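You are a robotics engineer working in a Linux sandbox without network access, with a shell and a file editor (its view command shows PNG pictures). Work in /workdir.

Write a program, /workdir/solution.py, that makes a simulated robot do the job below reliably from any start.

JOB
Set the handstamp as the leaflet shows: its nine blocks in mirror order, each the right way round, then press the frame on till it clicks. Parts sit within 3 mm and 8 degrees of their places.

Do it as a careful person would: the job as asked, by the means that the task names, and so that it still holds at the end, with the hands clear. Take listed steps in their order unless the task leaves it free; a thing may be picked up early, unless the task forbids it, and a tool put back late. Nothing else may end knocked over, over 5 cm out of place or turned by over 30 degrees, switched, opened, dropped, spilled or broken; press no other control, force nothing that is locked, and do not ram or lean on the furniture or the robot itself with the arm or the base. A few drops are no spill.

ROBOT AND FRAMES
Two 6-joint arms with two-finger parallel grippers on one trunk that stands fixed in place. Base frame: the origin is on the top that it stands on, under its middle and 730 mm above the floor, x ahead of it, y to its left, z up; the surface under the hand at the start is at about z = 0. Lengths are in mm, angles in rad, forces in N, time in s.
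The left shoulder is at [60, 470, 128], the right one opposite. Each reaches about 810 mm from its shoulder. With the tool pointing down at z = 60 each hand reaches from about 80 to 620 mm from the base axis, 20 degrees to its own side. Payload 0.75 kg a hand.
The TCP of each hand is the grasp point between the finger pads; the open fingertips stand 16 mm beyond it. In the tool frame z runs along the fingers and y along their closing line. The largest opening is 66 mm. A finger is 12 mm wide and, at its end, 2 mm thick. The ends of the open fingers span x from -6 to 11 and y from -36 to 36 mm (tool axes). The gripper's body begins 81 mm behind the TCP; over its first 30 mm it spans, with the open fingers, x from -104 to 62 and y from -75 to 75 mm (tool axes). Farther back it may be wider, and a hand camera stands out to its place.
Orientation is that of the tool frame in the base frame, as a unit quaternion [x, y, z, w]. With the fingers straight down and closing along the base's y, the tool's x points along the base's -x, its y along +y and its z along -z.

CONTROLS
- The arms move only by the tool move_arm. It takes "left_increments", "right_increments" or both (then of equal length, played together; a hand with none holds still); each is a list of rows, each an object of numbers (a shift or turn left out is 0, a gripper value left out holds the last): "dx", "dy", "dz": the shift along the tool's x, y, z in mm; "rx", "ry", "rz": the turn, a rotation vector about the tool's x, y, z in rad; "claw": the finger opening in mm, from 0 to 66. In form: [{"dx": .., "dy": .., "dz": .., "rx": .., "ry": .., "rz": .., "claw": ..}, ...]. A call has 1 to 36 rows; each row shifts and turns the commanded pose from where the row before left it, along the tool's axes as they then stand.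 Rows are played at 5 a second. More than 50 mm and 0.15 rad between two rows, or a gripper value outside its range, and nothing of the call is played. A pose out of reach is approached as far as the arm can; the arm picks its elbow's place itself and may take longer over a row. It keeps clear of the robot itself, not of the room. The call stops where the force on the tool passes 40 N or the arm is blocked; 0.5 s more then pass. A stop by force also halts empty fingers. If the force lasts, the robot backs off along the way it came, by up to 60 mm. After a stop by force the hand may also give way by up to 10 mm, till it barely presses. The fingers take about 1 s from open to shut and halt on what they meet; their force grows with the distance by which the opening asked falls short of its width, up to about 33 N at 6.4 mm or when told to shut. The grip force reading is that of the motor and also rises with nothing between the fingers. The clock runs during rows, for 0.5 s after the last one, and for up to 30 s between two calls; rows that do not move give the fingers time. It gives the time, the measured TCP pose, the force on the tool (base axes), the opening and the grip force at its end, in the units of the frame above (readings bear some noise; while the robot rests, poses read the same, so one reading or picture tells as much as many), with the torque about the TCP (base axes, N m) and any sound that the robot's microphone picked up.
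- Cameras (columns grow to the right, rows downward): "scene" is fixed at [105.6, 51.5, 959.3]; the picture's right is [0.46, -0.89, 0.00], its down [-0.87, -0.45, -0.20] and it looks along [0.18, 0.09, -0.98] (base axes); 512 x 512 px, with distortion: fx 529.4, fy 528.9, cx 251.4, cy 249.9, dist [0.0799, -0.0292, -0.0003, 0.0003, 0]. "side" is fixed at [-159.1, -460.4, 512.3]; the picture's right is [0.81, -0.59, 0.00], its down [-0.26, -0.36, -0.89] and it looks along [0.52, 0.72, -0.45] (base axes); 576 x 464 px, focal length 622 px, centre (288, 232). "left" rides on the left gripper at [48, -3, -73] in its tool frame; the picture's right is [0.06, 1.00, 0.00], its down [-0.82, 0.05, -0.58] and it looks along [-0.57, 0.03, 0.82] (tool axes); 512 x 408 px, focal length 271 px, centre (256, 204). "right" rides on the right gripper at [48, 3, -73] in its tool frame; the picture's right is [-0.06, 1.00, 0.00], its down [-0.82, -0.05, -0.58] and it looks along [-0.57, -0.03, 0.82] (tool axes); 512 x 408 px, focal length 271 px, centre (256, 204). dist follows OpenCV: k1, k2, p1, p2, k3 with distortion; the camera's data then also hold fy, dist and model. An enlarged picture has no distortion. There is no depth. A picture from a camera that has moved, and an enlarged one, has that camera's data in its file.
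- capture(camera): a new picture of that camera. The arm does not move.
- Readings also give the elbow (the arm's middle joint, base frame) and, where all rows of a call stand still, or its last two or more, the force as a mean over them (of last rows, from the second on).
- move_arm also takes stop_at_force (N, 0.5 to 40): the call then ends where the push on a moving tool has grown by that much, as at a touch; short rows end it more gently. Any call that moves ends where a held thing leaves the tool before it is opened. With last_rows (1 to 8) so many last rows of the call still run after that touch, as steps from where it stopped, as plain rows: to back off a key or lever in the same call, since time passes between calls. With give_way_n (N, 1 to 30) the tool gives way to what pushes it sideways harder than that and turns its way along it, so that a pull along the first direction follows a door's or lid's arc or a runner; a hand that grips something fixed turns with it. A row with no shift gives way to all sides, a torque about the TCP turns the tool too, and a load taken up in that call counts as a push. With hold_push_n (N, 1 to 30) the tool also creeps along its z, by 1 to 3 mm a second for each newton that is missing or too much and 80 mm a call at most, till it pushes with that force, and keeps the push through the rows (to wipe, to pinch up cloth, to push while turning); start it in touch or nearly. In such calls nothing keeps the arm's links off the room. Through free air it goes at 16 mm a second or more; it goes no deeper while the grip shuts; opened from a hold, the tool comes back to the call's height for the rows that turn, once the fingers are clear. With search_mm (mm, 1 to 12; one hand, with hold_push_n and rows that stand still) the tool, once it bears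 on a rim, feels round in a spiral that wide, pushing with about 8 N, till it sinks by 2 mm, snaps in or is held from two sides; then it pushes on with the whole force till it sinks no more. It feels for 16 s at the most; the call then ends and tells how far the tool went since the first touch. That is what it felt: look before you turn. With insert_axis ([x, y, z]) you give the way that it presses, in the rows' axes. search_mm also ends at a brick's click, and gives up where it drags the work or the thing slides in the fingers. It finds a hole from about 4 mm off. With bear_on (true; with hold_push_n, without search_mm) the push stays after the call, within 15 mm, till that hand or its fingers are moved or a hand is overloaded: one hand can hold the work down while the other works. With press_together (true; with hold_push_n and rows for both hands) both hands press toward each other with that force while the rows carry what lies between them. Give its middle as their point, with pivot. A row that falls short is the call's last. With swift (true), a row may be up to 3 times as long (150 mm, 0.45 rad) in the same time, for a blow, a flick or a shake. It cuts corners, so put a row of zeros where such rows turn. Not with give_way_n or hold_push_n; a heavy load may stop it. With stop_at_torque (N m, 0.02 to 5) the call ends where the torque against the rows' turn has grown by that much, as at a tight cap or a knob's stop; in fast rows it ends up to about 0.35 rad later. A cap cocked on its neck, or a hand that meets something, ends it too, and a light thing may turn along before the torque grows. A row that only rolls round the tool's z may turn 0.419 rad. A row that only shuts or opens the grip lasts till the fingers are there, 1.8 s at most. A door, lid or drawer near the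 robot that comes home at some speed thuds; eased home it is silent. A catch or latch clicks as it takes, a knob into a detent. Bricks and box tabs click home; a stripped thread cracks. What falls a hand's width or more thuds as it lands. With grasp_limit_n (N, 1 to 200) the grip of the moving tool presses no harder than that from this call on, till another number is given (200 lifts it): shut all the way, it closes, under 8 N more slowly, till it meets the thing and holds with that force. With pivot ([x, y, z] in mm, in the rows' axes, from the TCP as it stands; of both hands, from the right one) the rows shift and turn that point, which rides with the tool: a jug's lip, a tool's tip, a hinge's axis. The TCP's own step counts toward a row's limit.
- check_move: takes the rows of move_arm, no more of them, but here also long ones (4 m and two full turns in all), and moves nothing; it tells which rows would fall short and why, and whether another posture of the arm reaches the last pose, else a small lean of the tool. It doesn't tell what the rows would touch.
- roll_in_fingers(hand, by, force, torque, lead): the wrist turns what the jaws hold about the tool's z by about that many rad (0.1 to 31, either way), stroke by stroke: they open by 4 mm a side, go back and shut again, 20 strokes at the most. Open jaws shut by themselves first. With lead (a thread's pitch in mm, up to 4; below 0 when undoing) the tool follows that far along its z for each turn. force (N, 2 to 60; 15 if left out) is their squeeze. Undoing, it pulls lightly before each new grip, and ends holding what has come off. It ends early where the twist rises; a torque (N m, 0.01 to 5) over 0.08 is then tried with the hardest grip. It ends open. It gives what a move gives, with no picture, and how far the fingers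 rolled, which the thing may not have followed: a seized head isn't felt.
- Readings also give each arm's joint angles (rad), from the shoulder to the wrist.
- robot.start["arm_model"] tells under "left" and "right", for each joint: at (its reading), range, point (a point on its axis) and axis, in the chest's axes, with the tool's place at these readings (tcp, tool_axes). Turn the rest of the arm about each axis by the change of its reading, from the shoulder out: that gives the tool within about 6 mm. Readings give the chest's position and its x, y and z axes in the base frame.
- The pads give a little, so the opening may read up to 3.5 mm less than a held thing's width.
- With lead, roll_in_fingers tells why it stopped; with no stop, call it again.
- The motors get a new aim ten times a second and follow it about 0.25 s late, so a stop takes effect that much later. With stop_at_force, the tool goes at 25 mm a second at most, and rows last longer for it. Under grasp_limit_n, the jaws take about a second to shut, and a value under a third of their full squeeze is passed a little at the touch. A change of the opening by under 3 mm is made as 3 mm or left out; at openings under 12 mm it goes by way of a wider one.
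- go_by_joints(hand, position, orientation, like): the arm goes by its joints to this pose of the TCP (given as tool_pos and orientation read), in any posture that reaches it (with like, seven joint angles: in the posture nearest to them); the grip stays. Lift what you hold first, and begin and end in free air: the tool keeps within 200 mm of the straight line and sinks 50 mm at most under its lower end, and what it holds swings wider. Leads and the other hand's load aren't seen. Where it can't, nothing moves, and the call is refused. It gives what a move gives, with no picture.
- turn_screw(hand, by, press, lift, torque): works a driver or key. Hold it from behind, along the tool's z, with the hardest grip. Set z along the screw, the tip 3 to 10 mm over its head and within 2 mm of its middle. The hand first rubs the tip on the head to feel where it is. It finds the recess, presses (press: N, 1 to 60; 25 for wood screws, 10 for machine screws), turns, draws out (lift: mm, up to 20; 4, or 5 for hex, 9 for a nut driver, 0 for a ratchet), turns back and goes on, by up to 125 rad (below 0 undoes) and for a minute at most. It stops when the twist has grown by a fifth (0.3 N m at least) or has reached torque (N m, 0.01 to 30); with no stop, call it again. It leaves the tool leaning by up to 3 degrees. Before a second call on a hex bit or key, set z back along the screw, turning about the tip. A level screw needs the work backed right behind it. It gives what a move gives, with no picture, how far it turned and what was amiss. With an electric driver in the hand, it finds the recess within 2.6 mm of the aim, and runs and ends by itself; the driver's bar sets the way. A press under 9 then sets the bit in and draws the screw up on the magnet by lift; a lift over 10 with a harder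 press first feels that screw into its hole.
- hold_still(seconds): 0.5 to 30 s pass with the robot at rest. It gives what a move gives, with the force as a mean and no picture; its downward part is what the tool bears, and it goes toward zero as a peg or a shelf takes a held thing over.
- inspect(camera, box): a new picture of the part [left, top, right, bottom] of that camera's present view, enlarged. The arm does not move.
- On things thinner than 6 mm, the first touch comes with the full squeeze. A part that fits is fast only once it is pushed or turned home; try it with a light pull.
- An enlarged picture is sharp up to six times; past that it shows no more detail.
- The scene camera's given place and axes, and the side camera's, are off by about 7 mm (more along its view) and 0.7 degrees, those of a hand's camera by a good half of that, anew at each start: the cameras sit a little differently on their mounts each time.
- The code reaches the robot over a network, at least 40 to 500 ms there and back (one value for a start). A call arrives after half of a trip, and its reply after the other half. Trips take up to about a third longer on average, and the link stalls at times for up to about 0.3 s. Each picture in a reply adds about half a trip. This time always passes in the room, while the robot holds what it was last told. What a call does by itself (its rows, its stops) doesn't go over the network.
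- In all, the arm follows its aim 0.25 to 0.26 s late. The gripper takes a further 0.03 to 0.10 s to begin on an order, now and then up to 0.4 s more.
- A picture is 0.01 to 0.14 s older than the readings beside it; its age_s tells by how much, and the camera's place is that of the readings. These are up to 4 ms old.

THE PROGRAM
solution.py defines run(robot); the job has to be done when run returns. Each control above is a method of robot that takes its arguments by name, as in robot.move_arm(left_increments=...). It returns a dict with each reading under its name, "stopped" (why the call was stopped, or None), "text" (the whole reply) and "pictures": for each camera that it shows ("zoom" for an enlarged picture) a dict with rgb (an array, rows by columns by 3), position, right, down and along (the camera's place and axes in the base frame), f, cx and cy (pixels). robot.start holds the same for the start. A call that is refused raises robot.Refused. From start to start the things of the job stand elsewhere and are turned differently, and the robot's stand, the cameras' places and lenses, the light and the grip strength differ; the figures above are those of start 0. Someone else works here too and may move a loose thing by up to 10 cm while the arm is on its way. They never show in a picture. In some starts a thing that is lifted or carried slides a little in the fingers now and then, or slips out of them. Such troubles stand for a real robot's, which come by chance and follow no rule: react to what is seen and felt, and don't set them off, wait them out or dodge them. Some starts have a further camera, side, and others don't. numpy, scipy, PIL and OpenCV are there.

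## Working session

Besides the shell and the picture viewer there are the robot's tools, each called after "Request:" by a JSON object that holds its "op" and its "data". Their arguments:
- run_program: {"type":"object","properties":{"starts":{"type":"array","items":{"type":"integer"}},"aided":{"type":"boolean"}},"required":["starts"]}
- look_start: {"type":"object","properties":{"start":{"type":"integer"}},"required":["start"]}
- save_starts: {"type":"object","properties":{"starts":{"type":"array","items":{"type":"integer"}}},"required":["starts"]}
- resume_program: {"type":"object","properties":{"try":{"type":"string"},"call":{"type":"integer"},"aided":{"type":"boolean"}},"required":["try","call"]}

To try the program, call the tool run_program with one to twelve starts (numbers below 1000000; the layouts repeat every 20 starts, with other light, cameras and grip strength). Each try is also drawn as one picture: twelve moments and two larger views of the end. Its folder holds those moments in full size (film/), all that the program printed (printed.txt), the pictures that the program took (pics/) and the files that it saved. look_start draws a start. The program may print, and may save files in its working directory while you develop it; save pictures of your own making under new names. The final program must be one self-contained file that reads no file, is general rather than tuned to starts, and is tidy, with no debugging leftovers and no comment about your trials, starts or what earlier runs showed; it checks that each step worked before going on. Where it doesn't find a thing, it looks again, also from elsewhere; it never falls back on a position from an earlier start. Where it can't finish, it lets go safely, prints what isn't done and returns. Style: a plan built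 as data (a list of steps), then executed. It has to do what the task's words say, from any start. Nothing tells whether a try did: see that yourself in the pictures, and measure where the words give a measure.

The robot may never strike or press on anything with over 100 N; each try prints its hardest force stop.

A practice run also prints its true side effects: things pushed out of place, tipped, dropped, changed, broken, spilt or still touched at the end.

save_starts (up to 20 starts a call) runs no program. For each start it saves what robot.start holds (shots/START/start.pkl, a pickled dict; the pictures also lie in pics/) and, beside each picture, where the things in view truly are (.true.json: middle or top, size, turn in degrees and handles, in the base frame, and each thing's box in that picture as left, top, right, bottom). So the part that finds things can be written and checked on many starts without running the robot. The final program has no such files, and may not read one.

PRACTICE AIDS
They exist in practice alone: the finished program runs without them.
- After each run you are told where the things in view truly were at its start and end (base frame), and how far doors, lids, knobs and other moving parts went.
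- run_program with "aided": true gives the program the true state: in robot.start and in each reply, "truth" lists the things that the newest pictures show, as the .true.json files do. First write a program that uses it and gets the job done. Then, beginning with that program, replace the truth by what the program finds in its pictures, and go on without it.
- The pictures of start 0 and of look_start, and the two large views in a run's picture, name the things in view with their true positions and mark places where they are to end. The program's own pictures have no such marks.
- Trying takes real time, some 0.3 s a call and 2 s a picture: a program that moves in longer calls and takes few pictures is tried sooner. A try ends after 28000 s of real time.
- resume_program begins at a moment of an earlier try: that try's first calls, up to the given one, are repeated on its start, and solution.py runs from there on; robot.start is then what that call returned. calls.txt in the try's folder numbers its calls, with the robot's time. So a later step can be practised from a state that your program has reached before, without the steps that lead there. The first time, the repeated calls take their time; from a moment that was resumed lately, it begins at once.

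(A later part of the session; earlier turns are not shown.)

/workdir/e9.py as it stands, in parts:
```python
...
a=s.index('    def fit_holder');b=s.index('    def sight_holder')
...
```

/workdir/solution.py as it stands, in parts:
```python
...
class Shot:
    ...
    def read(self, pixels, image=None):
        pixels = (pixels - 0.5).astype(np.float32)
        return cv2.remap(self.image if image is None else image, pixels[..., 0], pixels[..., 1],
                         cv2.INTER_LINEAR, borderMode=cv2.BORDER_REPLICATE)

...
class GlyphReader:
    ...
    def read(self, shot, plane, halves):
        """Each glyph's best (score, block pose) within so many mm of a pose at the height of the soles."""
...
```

```bash
cd /workdir && sed -n 1130,1500p solution.py
```

```text
    height += 4 * abs(pitch)
    return shift(x, 0, height) @ spin(yaw) @ DOWNWARD @ pose(turn=rot((0, -pitch, 0))) @ pose(-FINGERTIPS)


# The hand as it takes a fallen block, and as it stands it up.
RIGHTING = (pinch(1.5, 2.5, 0, -0.55), pinch(0, 14, 0, 0.8))


def pitch_cost(pitch):
    """Leaning away from the camera is the worse, as it hides a block's side."""
    return 300 * pitch if pitch > 0 else -500 * pitch


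def width_in(grip):
    """The width of a block's stem between the fingers."""
    return 2 * STEM[int(abs(grip[1, 1]) > 0.5)]


def aim(arm, part, relative, pivot=FINGERTIPS):
    """The reading at which the tool will stand so on a level part that it sees from its present pose.

    The tool truly leans against its reading, so the part seems to lean; the way to it is turned back by that.
    """
    here, wanted = arm.tool[:3, 3], part @ relative
    lean = rot(np.cross(part[:3, 2], UP))
    return arm.chain.eased(pose(here + lean @ (wanted[:3, 3] - here), wanted[:3, :3]), pivot)


def offset(T):
    return np.r_[T[:3, 3], rotvec(T)]


def strain(arm, tool):
    """What it costs the arm to come down to this pose: nothing while swing and elbow have room, inf out of reach."""
    low, high = (arm.chain.posture(T) for T in (tool, at_height(tool, TRAVEL_Z)))
    if low is None or high is None or low[0] > Chain.SWING + 0.025:
        return np.inf
    return 8000 * max(low[0] + 0.012 - Chain.SWING, 0) + 1200 * max(0.9 - low[2], 0)


def reaches(arm, tool):
    return strain(arm, tool) < np.inf


def shortfall(room, wanted):
    """By how much the room falls short of what is wanted; inf where the hand would surely hit something."""
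    return max(wanted - room, 0) if room > -3 else np.inf


def cheapest(options, otherwise):
    """Of options that begin with their cost, the rest of the best one."""
    best = min(options, key=lambda option: option[0], default=[np.inf])
    if best[0] == np.inf:
        raise Setback(otherwise)
    return best[1:]


class Job:
    def __init__(self, robot):
        self.link, self.reader = Link(robot), GlyphReader()
        self.arms = [Arm(self.link, side) for side in ("left", "right")]
        self.scene, self.bench = Camera(robot, "scene"), Bench(self.reader)
        self.first_view = None                  # the scene before anything was touched
        self.holder_for = {}                    # the holder's pose as each arm sees it
        self.trued = {}                         # its pose on the bench and for the arm, when the arm was trued by it
        self.lost = set(self.arms)              # the arms that have to find the holder, or to which it seems to lean
        self.failures = collections.Counter()   # how often an arm has failed at a part
        self.blocked = []                       # grips to which the fingers did not get down
        self.working = None                     # the arm that is out over the board
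        self.load = None                        # what that arm holds: a glyph, "frame" or FALLEN
        self.held = None                        # the pose of that part in the tool's axes
        self.taken = None                       # where that part lay, and the grip on it there
        self.laid = False                       # whether the frame lies on the holder

    @property
    def clicked(self):
        return self.laid and any(sound in self.link.sounds for sound in ("snap", "click"))

    # ------------------------------------------------------------ getting about

    def home(self, arm):
        return pose(arm.chain.shoulder + (240, 0, 110)) @ DOWNWARD

    def take_turn(self, arm):
        """Parks the arm that worked last, unless it is this one."""
        if self.working not in (None, arm):
            self.lift(self.working)
            self.working.move(self.home(self.working))
        self.working = arm

    def lift(self, arm):
        if arm.tool[2, 3] < TRAVEL_Z - 10:
            arm.move(at_height(arm.tool, TRAVEL_Z), pace=15)

    def travel(self, arm, goal, claw=None):
        """Goes to the place above the goal, over the top of everything."""
        self.take_turn(arm)
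        self.lift(arm)
        arm.move(at_height(goal, TRAVEL_Z), claw)

    def for_arm(self, arm, T):
        """Where this arm finds a pose that the scene camera gave."""
        return shift(*(self.holder_for[arm] - self.bench.holder)[:2, 3]) @ T if arm in self.holder_for else T

    def clearance(self, part, tool, opening):
        """How far the hand stays from other things; less where it has met something before."""
        met = sum(norm((tool - T)[:2, 3]) < 25 and abs(tool[:3, 1] @ T[:3, 1]) > 0.9 for T in self.blocked)
        room = room_at(apply(tool, hand_points(opening)), self.bench.obstacles(part)).min()
        return min(room, 3 if met else 30) - 2 * met

    # ------------------------------------------------------------ looking with the hand's camera

    def search(self, what, find):
        """Looks for a thing with the hands' cameras from high up, one place after the other."""
        for (x, y), arm in itertools.product(LOOKOUTS, self.arms):
            self.take_turn(arm)
            self.lift(arm)
            arm.move(shift(x, y * np.sign(arm.chain.shoulder[1])) @ pinch(0, 225), claw=0)
            T = find(arm.look)
            if T is not None:
                return inv(self.for_arm(arm, np.eye(4))) @ T
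        raise Setback(f"{what} is not found")

    def fit_holder(self, arm, guess, reach, rolls):
        """Finds the holder by its outline, then fits its pockets too, beginning at each of these rolls."""
        seated, shot, fits = self.bench.seated, arm.look(), []
        outline = holder_model(seated, PALE, pockets=False, sides=True, glyphs=seated)
        top, whole = holder_model(seated, PALE, pockets=False, glyphs=seated), holder_model(seated, glyphs=seated)
        shifts = grid(span(reach, 2), span(reach, 2), span(reach / 4, reach / 4))
        rough = sweep([shot.hues()], outline, guess, shifts, span(reach / 160, 0.04), blur=1.5, most=160)
        rough = fit([shot.hues()], outline, rough, (6, 6, 10, 1e-4, 0.06, 0.06), (8, 6, 4, 2, 1)).pose
        shots = self.look_along(arm, rough, -10, ROW_TOP * bool(seated))
        hues = [piece.hues() for piece in shots]
        for roll in rolls:
            start = fit(hues, top, rough @ pose(turn=rot((roll, 0, 0))), (6, 6, 10, 1e-4, 0.05, 0.06), (4, 2, 1)).pose
            start = sweep([shot, *shots], whole, start, grid(span(reach / 2, 0.5), [0], [0]), blur=0.4)
            fits.append(fit(shots, whole, start, (6, 6, 10, 0.03, 0.03, 0.06), (2, 1.2, 0.7, 0.5)))
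        best = max(f.found for f in fits)
        return next(f for f in fits if f.found > best - 0.05)

    def sight_holder(self, arm):
        """Corrects the arm's kinematics by the holder, seen first from across it and then along it."""
        holder, arm.chain.zero = self.bench.holder, arm.given.zero.copy()
        self.lost.add(arm)
        failures = self.failures[arm, "holder"]
        spots = sorted(grid(span(135, 15), (0, 15, 30)), key=lambda spot: abs(spot[0]) + 3 * spot[1])
        for yaw, reach, rolls in ((np.pi / 2, 40, span(0.15, 0.025)), (0, 8, sorted(span(0.16, 0.04), key=abs))):
            places = (at_height(holder @ shift(*spot) @ pinch(0, 0, yaw), TRAVEL_Z) for spot in spots)
            for place in [T for T in places if strain(arm, T) == 0][failures % 4:12:4]:
                self.travel(arm, place, claw=66)
                seen = self.fit_holder(arm, holder, reach, rolls)
                if seen.found > (0.68 if self.bench.seated else 0.8) - 0.03 * failures:
                    break
            else:
                self.failures[arm, "holder"] += 1
                raise Setback(f"the {arm.side} camera does not find the holder")
            # From across, the holder's roll shows too poorly to be of use.
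            roll = rotvec(inv(levelled(seen.pose)) @ seen.pose)[0] * bool(yaw)
            holder = arm.true_up(seen.pose @ pose(turn=rot((-roll, 0, 0))), self.bench.holder)
        self.holder_for[arm], self.trued[arm] = holder, (self.bench.holder, holder)
        self.lost.discard(arm)

    def sight_block(self, glyph, arm, guess, reach):
        """The pose of this block, if it shows within reach of the guess."""
        for half in (reach, reach + 15):
            shot = arm.look(around(guess, (half + 12,) * 2, 0, GLYPH_TOP))
            found = self.reader.read(shot, guess, (half + 5,) * 2)
            if glyph in found:
                break
        else:
            raise Setback(f"block {glyph} is not where it was")
        rough = found[glyph][1]
        if glyph in SAME_BOTH_WAYS and rough[:3, 0] @ guess[:3, 0] < 0:
            rough = rough @ spin(np.pi)
        seen = fit([shot], block_model(glyph), rough, (5, 5, 10, 0.04, 0.04, 0.1), (2, 1.4, 0.9, 0.5),
                   placed(self.holder_for[arm], HOLDER_SOLIDS))
        if seen.red < 0.4 or seen.found < 0.5:
            raise Setback(f"block {glyph} is not seen clearly")
        return seen.pose

    def sight_fallen(self, arm, guess, reach):
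        """The pose of a fallen block, if it shows within reach of the guess."""
        seen = fit_fallen(arm.look(around(guess, (reach + 22,) * 2, 0, 15)), levelled(guess), reach)
        if seen.found < 0.55:
            raise Setback("the fallen block is not where it was")
        return seen.pose

    def sight_frame(self, arm, guess, reach):
        """The pose of the frame, if it shows within reach of the guess."""
        model, shot = frame_model(), arm.look(around(guess, np.add(FRAME, reach)))
        rough = sweep([shot], model, guess, grid(span(reach, reach / 15), span(reach, reach / 15), (-4, 0, 4)),
                      span(reach / 100, reach / 600), blur=max(0.6, reach / 25), most=160)
        seen = fit([shot], model, rough, (6, 6, 6, 0.02, 0.04, 0.05), (4, 3, 2, 1, 0.6))
        if seen.found < 0.55:
            raise Setback("the frame is not where it was")
        return seen.pose

    def look_along(self, arm, part, low, high):
        """Enlarged pictures of a long part, piece by piece."""
        tool, cuts = inv(part) @ arm.tool, np.linspace(-92, 92, 4)
        if tool[0, 0] < -0.5:
            near = max(tool[0, 3] - 50, -85)
            cuts = near + (92 - near) * np.array([0, 0.25, 0.55, 1])
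        return [arm.look(apply(part, grid((a, b), (-22, 22), (low, high)))) for a, b in zip(cuts, cuts[1:])]

    def gauge(self, arm, slid=False):
        """Measures how the part sits in the fingers, searching widely if it has slid or does not show as expected."""
        guess, frame = arm.tool @ self.held, self.load == "frame"
        if arm.opening < (28 if frame else 8):
            raise Setback("the part has slipped out of the fingers")
        if self.load == FALLEN:
            return
        model, closing = frame_model() if frame else block_model(self.load), inv(self.held)[:3, 1]
        model.middle = apply(inv(self.held), FINGERTIPS - 3 * UP)
        slack = np.r_[2 - abs(closing), 0.015 + 0.07 * abs(closing)]

        def measure(rough):
            shots = self.look_along(arm, rough, -5, 15) if frame else [
                arm.look(around(rough, (16, 16), -4, GLYPH_TOP + 4))]
            return fit(shots, model, rough, slack, (3, 2, 1, 0.6, 0.4))

        seen, shifts = measure(guess), grid(span(9, 0.6), [0], span(9, 0.6)) @ inv(self.held)[:3, :3].T
        for turns, surer in ((span(0.15 if frame else 0.05, 0.025), 0), (span(0.5, 0.025 if frame else 0.05), 0.05)):
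            if seen.found < 0.8 or slid and not surer:
                shot = arm.look(None if frame else around(guess, (22, 22), -10, GLYPH_TOP + 8))
                other = measure(sweep([shot], model, guess, shifts, turns, axis=closing))
                seen = other if other.found > seen.found + surer and other.count > 70 else seen
        if seen.found < (0.68 if seen.red > 0.85 else 0.78):
            raise Setback("the part is not held as it should be")
        self.held = inv(arm.tool) @ seen.pose

    def sight_pocket(self, arm, search=0.0):
        """The held block's shift and turn from the mouth of its pocket."""
        holder, x, block = self.holder_for[arm], POCKET_X[self.load], arm.tool @ self.held
        model = holder_model(self.bench.seated, glyphs=[glyph for glyph in self.bench.seated if POCKET_X[glyph] < x])
        shot = arm.look(np.vstack([around(holder @ shift(x - 14), (24, 21)), around(block, (8, 10), 0, GLYPH_TOP)]))
        seen = fit([shot], glyph_model(self.load), block, (3, 3, 0.01, 0.001, 0.001, 0.001), (3, 1.5, 0.8, 0.5))
        sight = unit(apply(inv(block), shot.eye) - GLYPH_TOP * UP)
        if seen.red < 0.5 or norm(np.cross(offset(inv(block) @ seen.pose)[:3], sight)) > 0.42:
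            raise Slid(f"block {self.load} has moved in the fingers")
        # The holder's roll shows only where the camera looks aslant along it.
        slack = (4, 4, 4, 0.02 if abs(sight[0]) > 0.43 else 0.0003, 0.01, 0.03)
        screens, starts, seen = placed(block, BLOCK_SOLIDS, 0.7), [holder], Fit(holder)
        if search:
            shifts = grid(span(search, 0.7), span(search, 0.7), span(4, 2))
            starts = [sweep([shot], model, holder, shifts, screens=screens), holder]
        for start in starts + [holder @ shift(*step) for step in grid(span(search + 2, 2), [0], (0, 3, -3))]:
            other = fit([shot], model, holder, slack, (2, 1.2, 0.7, 0.5), screens, start, (x, 0, 0))
            seen = other if other.found > seen.found + 0.06 else seen
            if seen.found > 0.78:
                break
        if seen.found < 0.62:
            self.lost.add(arm)
            raise Setback(f"the {arm.side} camera does not find the pocket")
        self.holder_for[arm] = seen.pose
        if abs(seen.pose[2, 1]) > 0.07:
            self.lost.add(arm)
        return offset(inv(seen.pose @ shift(x)) @ block)

    def is_seated(self, arm, glyph):
        """Looks from above whether the block stands down in its pocket, and notes that."""
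        soles = self.holder_for[arm] @ shift(POCKET_X[glyph], 0, -POCKET[2])
        top = shift(z=GLYPH_TOP)
        off = offset(inv(soles @ top) @ self.sight_block(glyph, arm, soles, 8) @ top)
        # One that stands higher shows farther from the camera, which is surer than its measured height.
        eye = (inv(soles @ top) @ arm.tool @ arm.mount)[:3, 3]
        shows_at = off[:2] + (off - np.r_[eye, 0, 0, 0])[:2] * off[2] / (eye[2] - off[2])
        if norm(shows_at) < 4.5 and shows_at @ unit(eye[:2]) > -2.5 and off[2] < 7 and abs(off[5]) < 0.14:
            self.bench.seated.add(glyph)
            del self.bench.blocks[glyph]
        return glyph in self.bench.seated

    def sight_row(self, arm, shots, search, screens=()):
        """Finds the holder by the row of blocks in it."""
        holder, model, seen = self.holder_for[arm], row_model(), Fit(None)
        across = span(max(search, 2.1), 0.7)
        for heights in (span(4, 2) if search else [0], [-3], [3]):
            rough = sweep([shots[1]], model, holder, grid(across, across, heights), span(0.02, 0.02), screens)
            other = fit(shots, model, holder, (4, 4, 3, 0.005, 0.01, 0.03), (2, 1.2, 0.7, 0.5), screens, rough)
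            seen = other if other.red > seen.red + 0.03 else seen
            if seen.red > 0.78:
                break
        if seen.red < 0.5:
            self.lost.add(arm)
            raise Setback(f"the {arm.side} camera does not find the row of blocks")
        self.holder_for[arm] = seen.pose

    def sight_window(self, arm, way, search=0.0):
        """The held frame's shift and turn from the top of the holder."""
        frame = arm.tool @ self.held
        shots = self.look_along(arm, self.holder_for[arm] @ way, 5, 30 + 5 * search)
        seen = fit(shots, frame_model(), frame, (1, 1, 1, 0.003, 0.03, 0.02), (1.2, 0.7, 0.5),
                   placed(self.holder_for[arm], ROW_SOLIDS, 0.7))
        if seen.found < 0.75 or norm(gap(frame, seen.pose)[3:]) > 0.03:
            raise Slid("the frame has moved in the fingers")
        self.held = inv(arm.tool) @ seen.pose
        self.sight_row(arm, shots, search, placed(seen.pose, FRAME_SOLIDS, 0.3))
        off = offset(inv(self.holder_for[arm] @ way) @ seen.pose)
        # At the top of the row it is the higher end that counts, as that is where the frame catches.
        off[2] += WINDOW[0] * abs(off[4]) * (off[2] > ROW_TOP / 2)
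        return off

    def sight_stamp(self, arm, way, search):
        """Finds the row, and looks whether the frame lies down round it."""
        shots = self.look_along(arm, self.holder_for[arm] @ way, 0, 20)
        self.sight_row(arm, shots, search)
        rest = self.holder_for[arm] @ way @ shift(z=FRAME_REST)
        seen = fit(shots, frame_model(), rest, (2, 2, 2, 0.01, 0.01, 0.02), (3, 2, 1, 0.6),
                   placed(self.holder_for[arm], ROW_SOLIDS, 0.7))
        self.laid = seen.found > 0.7 and norm((seen.pose - rest)[:3, 3]) < 5
        if not self.laid:
            raise Setback("the frame does not lie on the holder")

    # ------------------------------------------------------------ choosing arms, grips and places

    def setting_costs(self, arm, glyph):
        """The pitches with which this arm can bring a block to its pocket, and what each costs."""
        pocket = levelled(self.holder_for[arm]) @ shift(POCKET_X[glyph])
        costs = {pitch: strain(arm, pocket @ pinch(0, 12, 0, pitch)) for pitch in PITCHES}
        return {pitch: cost + pitch_cost(pitch) + 300 * self.failures[arm, glyph]
                for pitch, cost in costs.items() if cost < np.inf}

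    def plan_block(self, glyph):
        """The arm, the block's pose and the grip on it, and whether they take it straight to its pocket."""
        ways, options = [self.bench.blocks[glyph] @ spin(yaw) for yaw in TURNS[:1 + (glyph in SAME_BOTH_WAYS)]], []
        for arm in self.arms:
            setting = self.setting_costs(arm, glyph)
            for block, yaw, pitch in itertools.product(ways, TURNS[::len(ways)], PITCHES):
                direct = yaw == 0 and pitch in setting
                cost = setting[pitch] if direct else 450 + 200 * (yaw in TURNS[2:]) + pitch_cost(pitch)
                cost += strain(arm, self.for_arm(arm, block) @ pinch(0, 12, yaw, pitch))
                cost += 0.3 * norm(block[:3, 3] - arm.chain.shoulder)
                for height in (12, 17) if cost < np.inf else ():
                    grip = pinch(0, height, yaw, pitch)
                    tight = shortfall(self.clearance(glyph, block @ grip, width_in(grip) + 8), 3)
                    options.append((cost + 400 * tight + 25 * height, arm, block, grip, direct))
        return cheapest(options, f"block {glyph} is out of reach")

    def plan_fallen(self, block):
        """The arm, the grip and the opening with which to lift a fallen block as it lies, by its sides or its ends."""
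        options = []
        for arm, yaw, pitch in itertools.product(self.arms, TURNS, PITCHES):
            x, opening = (1.5, 24) if yaw in TURNS[:2] else (-2.5, 34)
            grip = pinch(x, 3.5, yaw, pitch)
            cost = strain(arm, self.for_arm(arm, block) @ grip) + abs(300 * pitch) + 10 * opening
            tight = shortfall(self.clearance(FALLEN, block @ grip, opening), 4)
            options.append((cost + 400 * tight, arm, grip, opening))
        return cheapest(options, "the fallen block is out of reach")

    def suits(self, part, T, takers):
        """Whether each of these arms can take its grip at that pose, with ease and with room to spare."""
        return all(self.clearance(part, T @ grip, 26) > 8 and strain(arm, self.for_arm(arm, T) @ grip) == 0
                   for arm, grip in takers)

    def free_spot(self, part, takers):
        """A pose on the board that suits these arms and grips."""
        spots = apply(self.bench.board, grid(span(300, 10), np.arange(-100, 71, 10), [0]))
        room = room_at(spots + 5 * UP, self.bench.obstacles(part))
        far = np.max([np.linalg.norm(spots - arm.chain.shoulder, axis=1) for arm, _ in takers], 0)
        order = np.argsort(0.05 * abs(far - 400) + (far - 540).clip(0) - room.clip(max=45))
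        for spot, yaw in itertools.product(spots[order[:200]], TURNS):
            T = pose(spot) @ spin(yaw_of(self.bench.holder) + yaw)
            if self.suits(part, T, takers):
                return T
        raise Setback("there is no room to put a block down")

    def relay_spot(self, arm, glyph, grip):
        """Where to stand a block so that it can be taken straight to its pocket."""
        setters = [(cost, other, pinch(0, 12, 0, pitch)) for other in self.arms
                   for pitch, cost in self.setting_costs(other, glyph).items()]
        return self.free_spot(glyph, [(arm, grip), cheapest(setters, f"the pocket of {glyph} is out of reach")])
```

```bash
cd /workdir && sed -n 1500,1850p solution.py
```

```text
        return self.free_spot(glyph, [(arm, grip), cheapest(setters, f"the pocket of {glyph} is out of reach")])

    def ways_on(self, xs, height):
        """The cost, arm, grip and way round of the ways to bring a hand onto the frame on the holder."""
        for arm, x, yaw, pitch in itertools.product(self.arms, xs, TURNS[:2], (0.0, 0.2, 0.4)):
            grip = pinch(x, height, 0, pitch)
            cost = strain(arm, levelled(self.holder_for[arm]) @ spin(yaw) @ grip)
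            if cost < np.inf:
                yield cost + pitch_cost(pitch) + 5 * abs(x - xs[0]), arm, grip, spin(yaw)

    def plan_frame(self):
        """The arm, the grip, the frame's pose for that grip, and its way round on the holder."""
        options = []
        for (cost, arm, grip, way), yaw in itertools.product(self.ways_on(FRAME_GRIPS, 2), TURNS[:2]):
            frame, holder = self.bench.frame @ spin(yaw), self.bench.holder @ way
            cost += strain(arm, self.for_arm(arm, frame) @ grip) + 150 * abs(yaw_of(inv(holder) @ frame))
            cost += max(norm((T @ grip)[:3, 3] - arm.chain.shoulder) for T in (frame, holder))
            tight = shortfall(self.clearance("frame", frame @ grip, 48), 4)
            options.append((cost + 100 * tight, arm, grip, frame, way))
        return cheapest(options, "the frame is out of reach")

    # ------------------------------------------------------------ picking up and putting down

    def look_for(self, arm, guess, grip, opening, sight):
        """The pose of a part as it shows from high above its grip, or failing that from nearby."""
        above = guess @ grip @ shift(z=(guess @ grip)[2, 3] - TRAVEL_Z)
        places = [above, guess @ grip] + [above @ shift(*aside) for aside in ((25, 0), (0, 20), (0, -20))]
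        for place in [T for T in places if reaches(arm, T)][:3]:
            self.travel(arm, place, claw=opening)
            try:
                part = sight(arm, guess, 25)
            except Setback:
                continue
            if norm((part - guess)[:2, 3]) < 22 and abs(yaw_of(inv(guess) @ part)) < 0.3:
                return part
            break
        raise Setback("the part is not where it was")

    def pick(self, arm, name, guess, grip, opening, force, sight):
        """Brings the open fingers down to their grip on a part, looking where it is on the way, and lifts it."""
        self.taken, self.bench.unconfirmed = (guess, grip), [guess]
        part = self.look_for(arm, self.for_arm(arm, guess), grip, opening, sight)
        self.bench.unconfirmed = []
        arm.move(aim(arm, part, shift(z=30) @ grip), pace=15)
        part = sight(arm, part, 10)
        for _ in range(6):
            arm.approach(aim(arm, part, shift(z=18) @ grip))
            part = sight(arm, part, 8)
            off = (inv(part) @ arm.tool @ inv(grip))[:3, 3]
            if norm(off[:2]) < 1.3:
                break
        if norm(off[:2]) > 2.5:
            raise Setback("the fingers do not get over the part")
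        level = arm.tool[2, 3] - off[2]
        arm.sink(arm.chain.forward(arm.aimed)[0][2, 3] - level)
        for _ in range(2):
            if arm.tool[2, 3] > level + 1.5 and arm.push < 8:
                arm.sink(0.8 * (arm.tool[2, 3] - level))
        if arm.tool[2, 3] > level + 4:
            self.blocked.append(guess @ grip)
            raise Setback("the fingers do not get down beside the part")
        arm.grip(0, force)
        self.load, self.held = name, inv(grip)
        if not opening - 16 < arm.opening < opening - 7:
            self.release(arm)
            raise Setback("the fingers missed the part")
        arm.rise(25, learn=False)
        self.gauge(arm)

    def release(self, arm):
        arm.grip(min(max(arm.opening, 14) + 9, 66))
        self.load = None
        arm.rise(25, learn=False)

    def put_down(self, arm, spot):
        """Lowers the held part onto the board till it bears there, and lets go."""
        spot = self.for_arm(arm, spot)
        self.travel(arm, spot @ inv(self.held))
        try:
            self.gauge(arm)
        finally:
            goal = shift(z=12) @ spot @ inv(self.held)
            arm.move(shift(z=10) @ goal, pace=15)
            arm.approach(goal)
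            for _ in range(8):
                height, push = arm.tool[2, 3], arm.push
                if not arm.sink(3) or height - arm.tool[2, 3] < 1.2 and arm.push > max(push + 1.5, 5):
                    break
            self.release(arm)

    def fit_in(self, arm, place, sight, top, margins, levels):
        """Lines the held part up just above the top of what takes it, and lowers it through the levels.

        place gives the pose that the part's heights count from, sight its shift and turn from there;
        margins tells from that how much of the play it uses up.
        """
        def hover(height, descent, bias):
            goal = aim(arm, place(), shift(*bias, top + height) @ inv(self.held), self.held[:3, 3])
            arm.approach(goal, descent, -place()[:3, 0])

        sight(6)
        hover(20, 20, (0, 0))
        sight(3)
        bias, landings = np.zeros(2), 0
        for attempt in range(24):
            hover(3.3, 10, bias)
            off = start = sight(0)
            if norm(off[:2] - bias) > 4.5:
                raise Setback("the part does not line up with its place")
            if margins(off - np.r_[bias, 0, 0, 0, 0]) > 0.5 + 0.03 * attempt:
                continue
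            for level in levels:
                arm.sink(off[2] - level)
                off = sight(0)
                if off[2] > level + 2.5 and arm.push < 6:
                    arm.sink(off[2] - level)
                    off = sight(0)
                if off[2] > level + 2.5:
                    break
            else:
                return off[2]
            landings += 1
            bias = ((start - off)[:2] * 0.6 * (landings < 3)).clip(-0.6, 0.6)
            bias += turned(np.array([0.2 + 0.13 * landings, 0]), 2.4 * landings)
            arm.rise(top + 8 - off[2], learn=False)
        raise Setback("the part does not go into its place")

    def bring(self, arm, place, *fitting):
        """Carries the held part to its place and fits it in, measuring it anew where it slides on the way."""
        for _ in range(5):
            self.travel(arm, place() @ inv(self.held))
            try:
                return self.fit_in(arm, place, *fitting)
            except Slid:
                self.lift(arm)
                asides = [shift(*self.bench.holder[:2, 1] * y) @ arm.tool for y in (45, -45, 0)]
                arm.move(next((T for T in asides if reaches(arm, T)), arm.tool))
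                self.gauge(arm, True)
                self.check_hold()
        raise Setback("the part keeps sliding in the fingers")

    def check_hold(self):
        tips, pitch = apply(inv(self.held), FINGERTIPS), np.arctan2(-self.held[0, 2], -self.held[2, 2])
        low, high = (-1, 6) if self.load == "frame" else (9.5, 20)
        if not -0.33 < pitch < 0.55 or not low < tips[2] < high:
            raise Setback("the part sits badly in the fingers")

    def let_go(self):
        """Puts down what a hand still holds, on a free spot or else where it came from, and draws the hands back."""
        arm = self.working
        if self.load and arm.opening < 8:
            self.load = None
        if self.load in GLYPHS:
            with contextlib.suppress(Setback):
                self.put_down(arm, self.relay_spot(arm, self.load, inv(self.held)))
        if self.load:
            with contextlib.suppress(Setback):
                self.put_down(arm, self.taken[0])
        if self.load:
            # It cannot be stood as it sits in the fingers now, so the hand goes down as it did to take it.
            self.load, self.held = FALLEN, inv(self.taken[1])
            self.put_down(arm, self.taken[0])
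        self.take_turn(None)

    # ------------------------------------------------------------ the steps

    def prepare(self):
        """Parks both arms, has each camera find its own fingers, and keeps a picture of the untouched bench."""
        if self.first_view is not None:
            return
        for arm in self.arms:
            arm.anchor()
            arm.move(self.home(arm), claw=36)
            for nudge in ((0, 0, -40), (-50, 0, -40), (0, 60, -60), (40, -40, -60), (0, 0, 0)):
                if arm.find_fingers():
                    break
                arm.move(shift(*nudge) @ self.home(arm))
            else:
                raise Setback(f"the {arm.side} camera does not show its fingers clearly")
        self.first_view = self.scene.take()

    def survey(self):
        self.let_go()
        if not self.bench.row_is_in_place(self.scene.take):
            holder = self.bench.find_holder(self.scene.take)
            self.bench.holder = self.search("the holder", self.bench.find_holder) if holder is None else holder
            self.take_turn(None)
        self.bench.take_stock(self.scene.take)

    def true_arms(self):
        """Has each arm find the holder, and again if that has moved. Under the frame it is followed from above."""
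        for arm in self.arms[::-1]:
            if self.laid:
                self.holder_for[arm] = self.bench.holder @ inv(self.trued[arm][0]) @ self.trued[arm][1]
            elif arm in self.lost or norm((self.trued[arm][0] - self.bench.holder)[:3]) > 3:
                self.sight_holder(arm)

    def set_block(self, glyph):
        for _ in range(6):
            if glyph in self.bench.seated:
                return
            if glyph not in self.bench.blocks:
                self.recover(glyph)
                continue
            arm, block, grip, direct = self.plan_block(glyph)
            if self.bench.in_pocket(glyph, block, 6):
                self.travel(arm, self.for_arm(arm, block) @ grip, claw=23)
                if self.is_seated(arm, glyph):
                    return
            spot = None if direct else self.relay_spot(arm, glyph, grip)
            self.pick(arm, glyph, block, grip, width_in(grip) + 8, 20, functools.partial(self.sight_block, glyph))
            if direct:
                try:
                    return self.seat_block(arm, glyph)
                except Setback:
                    self.failures[arm, glyph] += 1
                    raise
            self.put_down(arm, spot)
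            self.bench.blocks[glyph] = spot
        raise Setback(f"block {glyph} cannot be brought to its pocket")

    def recover(self, glyph):
        """Looks for a block that does not show upright from above, and stands it up if it has fallen."""
        self.take_turn(None)
        fallen = self.bench.find_fallen(self.scene.take, self.first_view)
        if fallen is None:
            block = self.search(f"block {glyph}", lambda look: self.bench.find_blocks(look).get(glyph))
            self.bench.blocks[glyph] = block
        else:
            self.stand_up(fallen)
            self.survey()

    def stand_up(self, block):
        """Takes a fallen block with the hand leaning toward its head, and puts it down leaning the other way."""
        takers = {arm: [(arm, grip) for grip in RIGHTING] for arm in self.arms}
        arm = next((arm for arm in self.arms if self.suits(FALLEN, block, takers[arm])), None)
        if arm is None:
            arm, grip, opening = self.plan_fallen(block)
            spot = self.free_spot(FALLEN, [(arm, grip), *takers[arm]])
            self.pick(arm, FALLEN, block, grip, opening, 20, self.sight_fallen)
            self.put_down(arm, spot)
            block = spot
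        self.pick(arm, FALLEN, block, RIGHTING[0], 24, 20, self.sight_fallen)
        self.put_down(arm, block @ RIGHTING[1] @ self.held)

    def seat_block(self, arm, glyph):
        def pocket():
            return self.holder_for[arm] @ shift(POCKET_X[glyph])

        self.check_hold()
        height = self.bring(arm, pocket, lambda search: self.sight_pocket(arm, search), 0.0,
                            lambda off: max(abs(off[:2]) + abs(off[5]) * np.array(FOOT[1::-1])), (-4.5,))
        arm.sink(height + POCKET[2] + 0.3)
        self.release(arm)
        if not self.is_seated(arm, glyph):
            raise Setback(f"block {glyph} does not stand in its pocket")

    def check_row(self):
        self.survey()
        if self.bench.seated != set(TEXT):
            raise Setback("the row does not read as it should")

    def lay_frame(self):
        if self.laid:
            return
        if self.bench.frame is None:
            self.bench.frame = self.search("the frame", self.bench.find_frame)
        arm, grip, frame, way = self.plan_frame()
        self.travel(arm, self.holder_for[arm] @ way @ grip, claw=48)
        self.sight_row(arm, self.look_along(arm, self.holder_for[arm] @ way, 0, 20), 7)
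        self.pick(arm, "frame", frame, grip, 48, 200, self.sight_frame)
        self.check_hold()
        self.link.sounds = ""
        self.bring(arm, lambda: self.holder_for[arm] @ way, lambda search: self.sight_window(arm, way, search), ROW_TOP,
                   lambda off: max(0.6 * abs(off[0]), abs(off[1]) + 64 * abs(off[5])), (ROW_TOP - 6.5, FRAME_REST))
        self.release(arm)
        self.laid, self.bench.frame = True, None

    def press_frame(self):
        """Presses with a fingertip on each of the frame's rails."""
        for x in (0, -40, 40):
            options = [(cost + 100 * norm(gap(arm.tool, self.bench.holder @ way @ press)[3:])
                        + 100 * (arm is not self.working), arm, press, way)
                       for cost, arm, press, way in self.ways_on([x], FRAME_REST + FRAME[2])]
            if self.clicked or not options:
                continue
            arm, press, way = cheapest(options, "the frame is out of reach")
            self.travel(arm, self.holder_for[arm] @ way @ press, claw=24)
            self.sight_stamp(arm, way, 6)
            for height in (20, 5):
                arm.approach(aim(arm, self.holder_for[arm] @ way, shift(z=height) @ press))
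                self.sight_stamp(arm, way, 3)
            for _ in range(24):
                if not arm.sink(2.5) or self.clicked or arm.push > 38:
                    break
            arm.rise(30, learn=False)
        if not self.clicked:
            raise Setback("the frame does not click")


# ---------------------------------------------------------------- the plan

PLAN = [
    ("get the hands ready", Job.prepare),
    ("find the holder and the parts", Job.survey),
    ("find the holder with each hand", Job.true_arms),
    *((f"set block {glyph}", Job.set_block, glyph) for glyph in TEXT),
    ("check the row", Job.check_row),
    ("lay the frame on", Job.lay_frame),
    ("press the frame till it clicks", Job.press_frame),
    ("check the stamp with the hands clear", Job.check_row),
]
TRIES = 5


def run(robot):
    """Goes through the plan; after a setback it looks again and takes up what is still to do."""
    job, setbacks, done = Job(robot), collections.Counter(), {step[0]: False for step in PLAN}
    while True:
        try:
            for title, step, *arguments in PLAN:
                step(job, *arguments)
                done[title] = True
            print("The stamp is set and its frame has clicked on.")
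            return
        except (Setback, robot.Refused) as trouble:
            print(f"{title}: {trouble}")
            setbacks[title] += 1
            done[title] = False
        try:
            job.let_go()
        except (Setback, robot.Refused) as trouble:
            print(f"letting go: {trouble}")
        if setbacks[title] >= TRIES:
            print("Not done: " + "; ".join(name for name in done if not done[name]))
            return
```

```bash
cd /workdir && python3 - <<'E'
import ast,re,collections
s=open('solution.py').read()
t=ast.parse(s)
names=collections.Counter(re.findall(r'[A-Za-z_][A-Za-z_0-9]*',s))
defs=set()
for n in ast.walk(t):
    if isinstance(n,(ast.FunctionDef,ast.ClassDef)): defs.add(n.name)
    if isinstance(n,ast.Name) and isinstance(n.ctx,ast.Store): defs.add(n.id)
    if isinstance(n,ast.Attribute) and isinstance(n.ctx,ast.Store): defs.add(n.attr)
    if isinstance(n,ast.arg): defs.add(n.arg)
print([d for d in defs if names[d]<2])
for f in ast.walk(t):
    if isinstance(f,ast.FunctionDef):
        st={n.id for n in ast.walk(f) if isinstance(n,ast.Name) and isinstance(n.ctx,ast.Store)}|{a.arg for a in f.args.args}
        ld={n.id for n in ast.walk(f) if isinstance(n,ast.Name) and isinstance(n.ctx,ast.Load)}
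        u=st-ld-{'_','self'}
        if u: print(f.name,u)
print(re.findall(r'open\(|pickle|imwrite|truth',s))
E
cp solution.py final_b.py; md5sum solution.py
```

```text
['run']
[]
d86f680a8b3b96e7bb1e43ace5c6b0f7  solution.py
```

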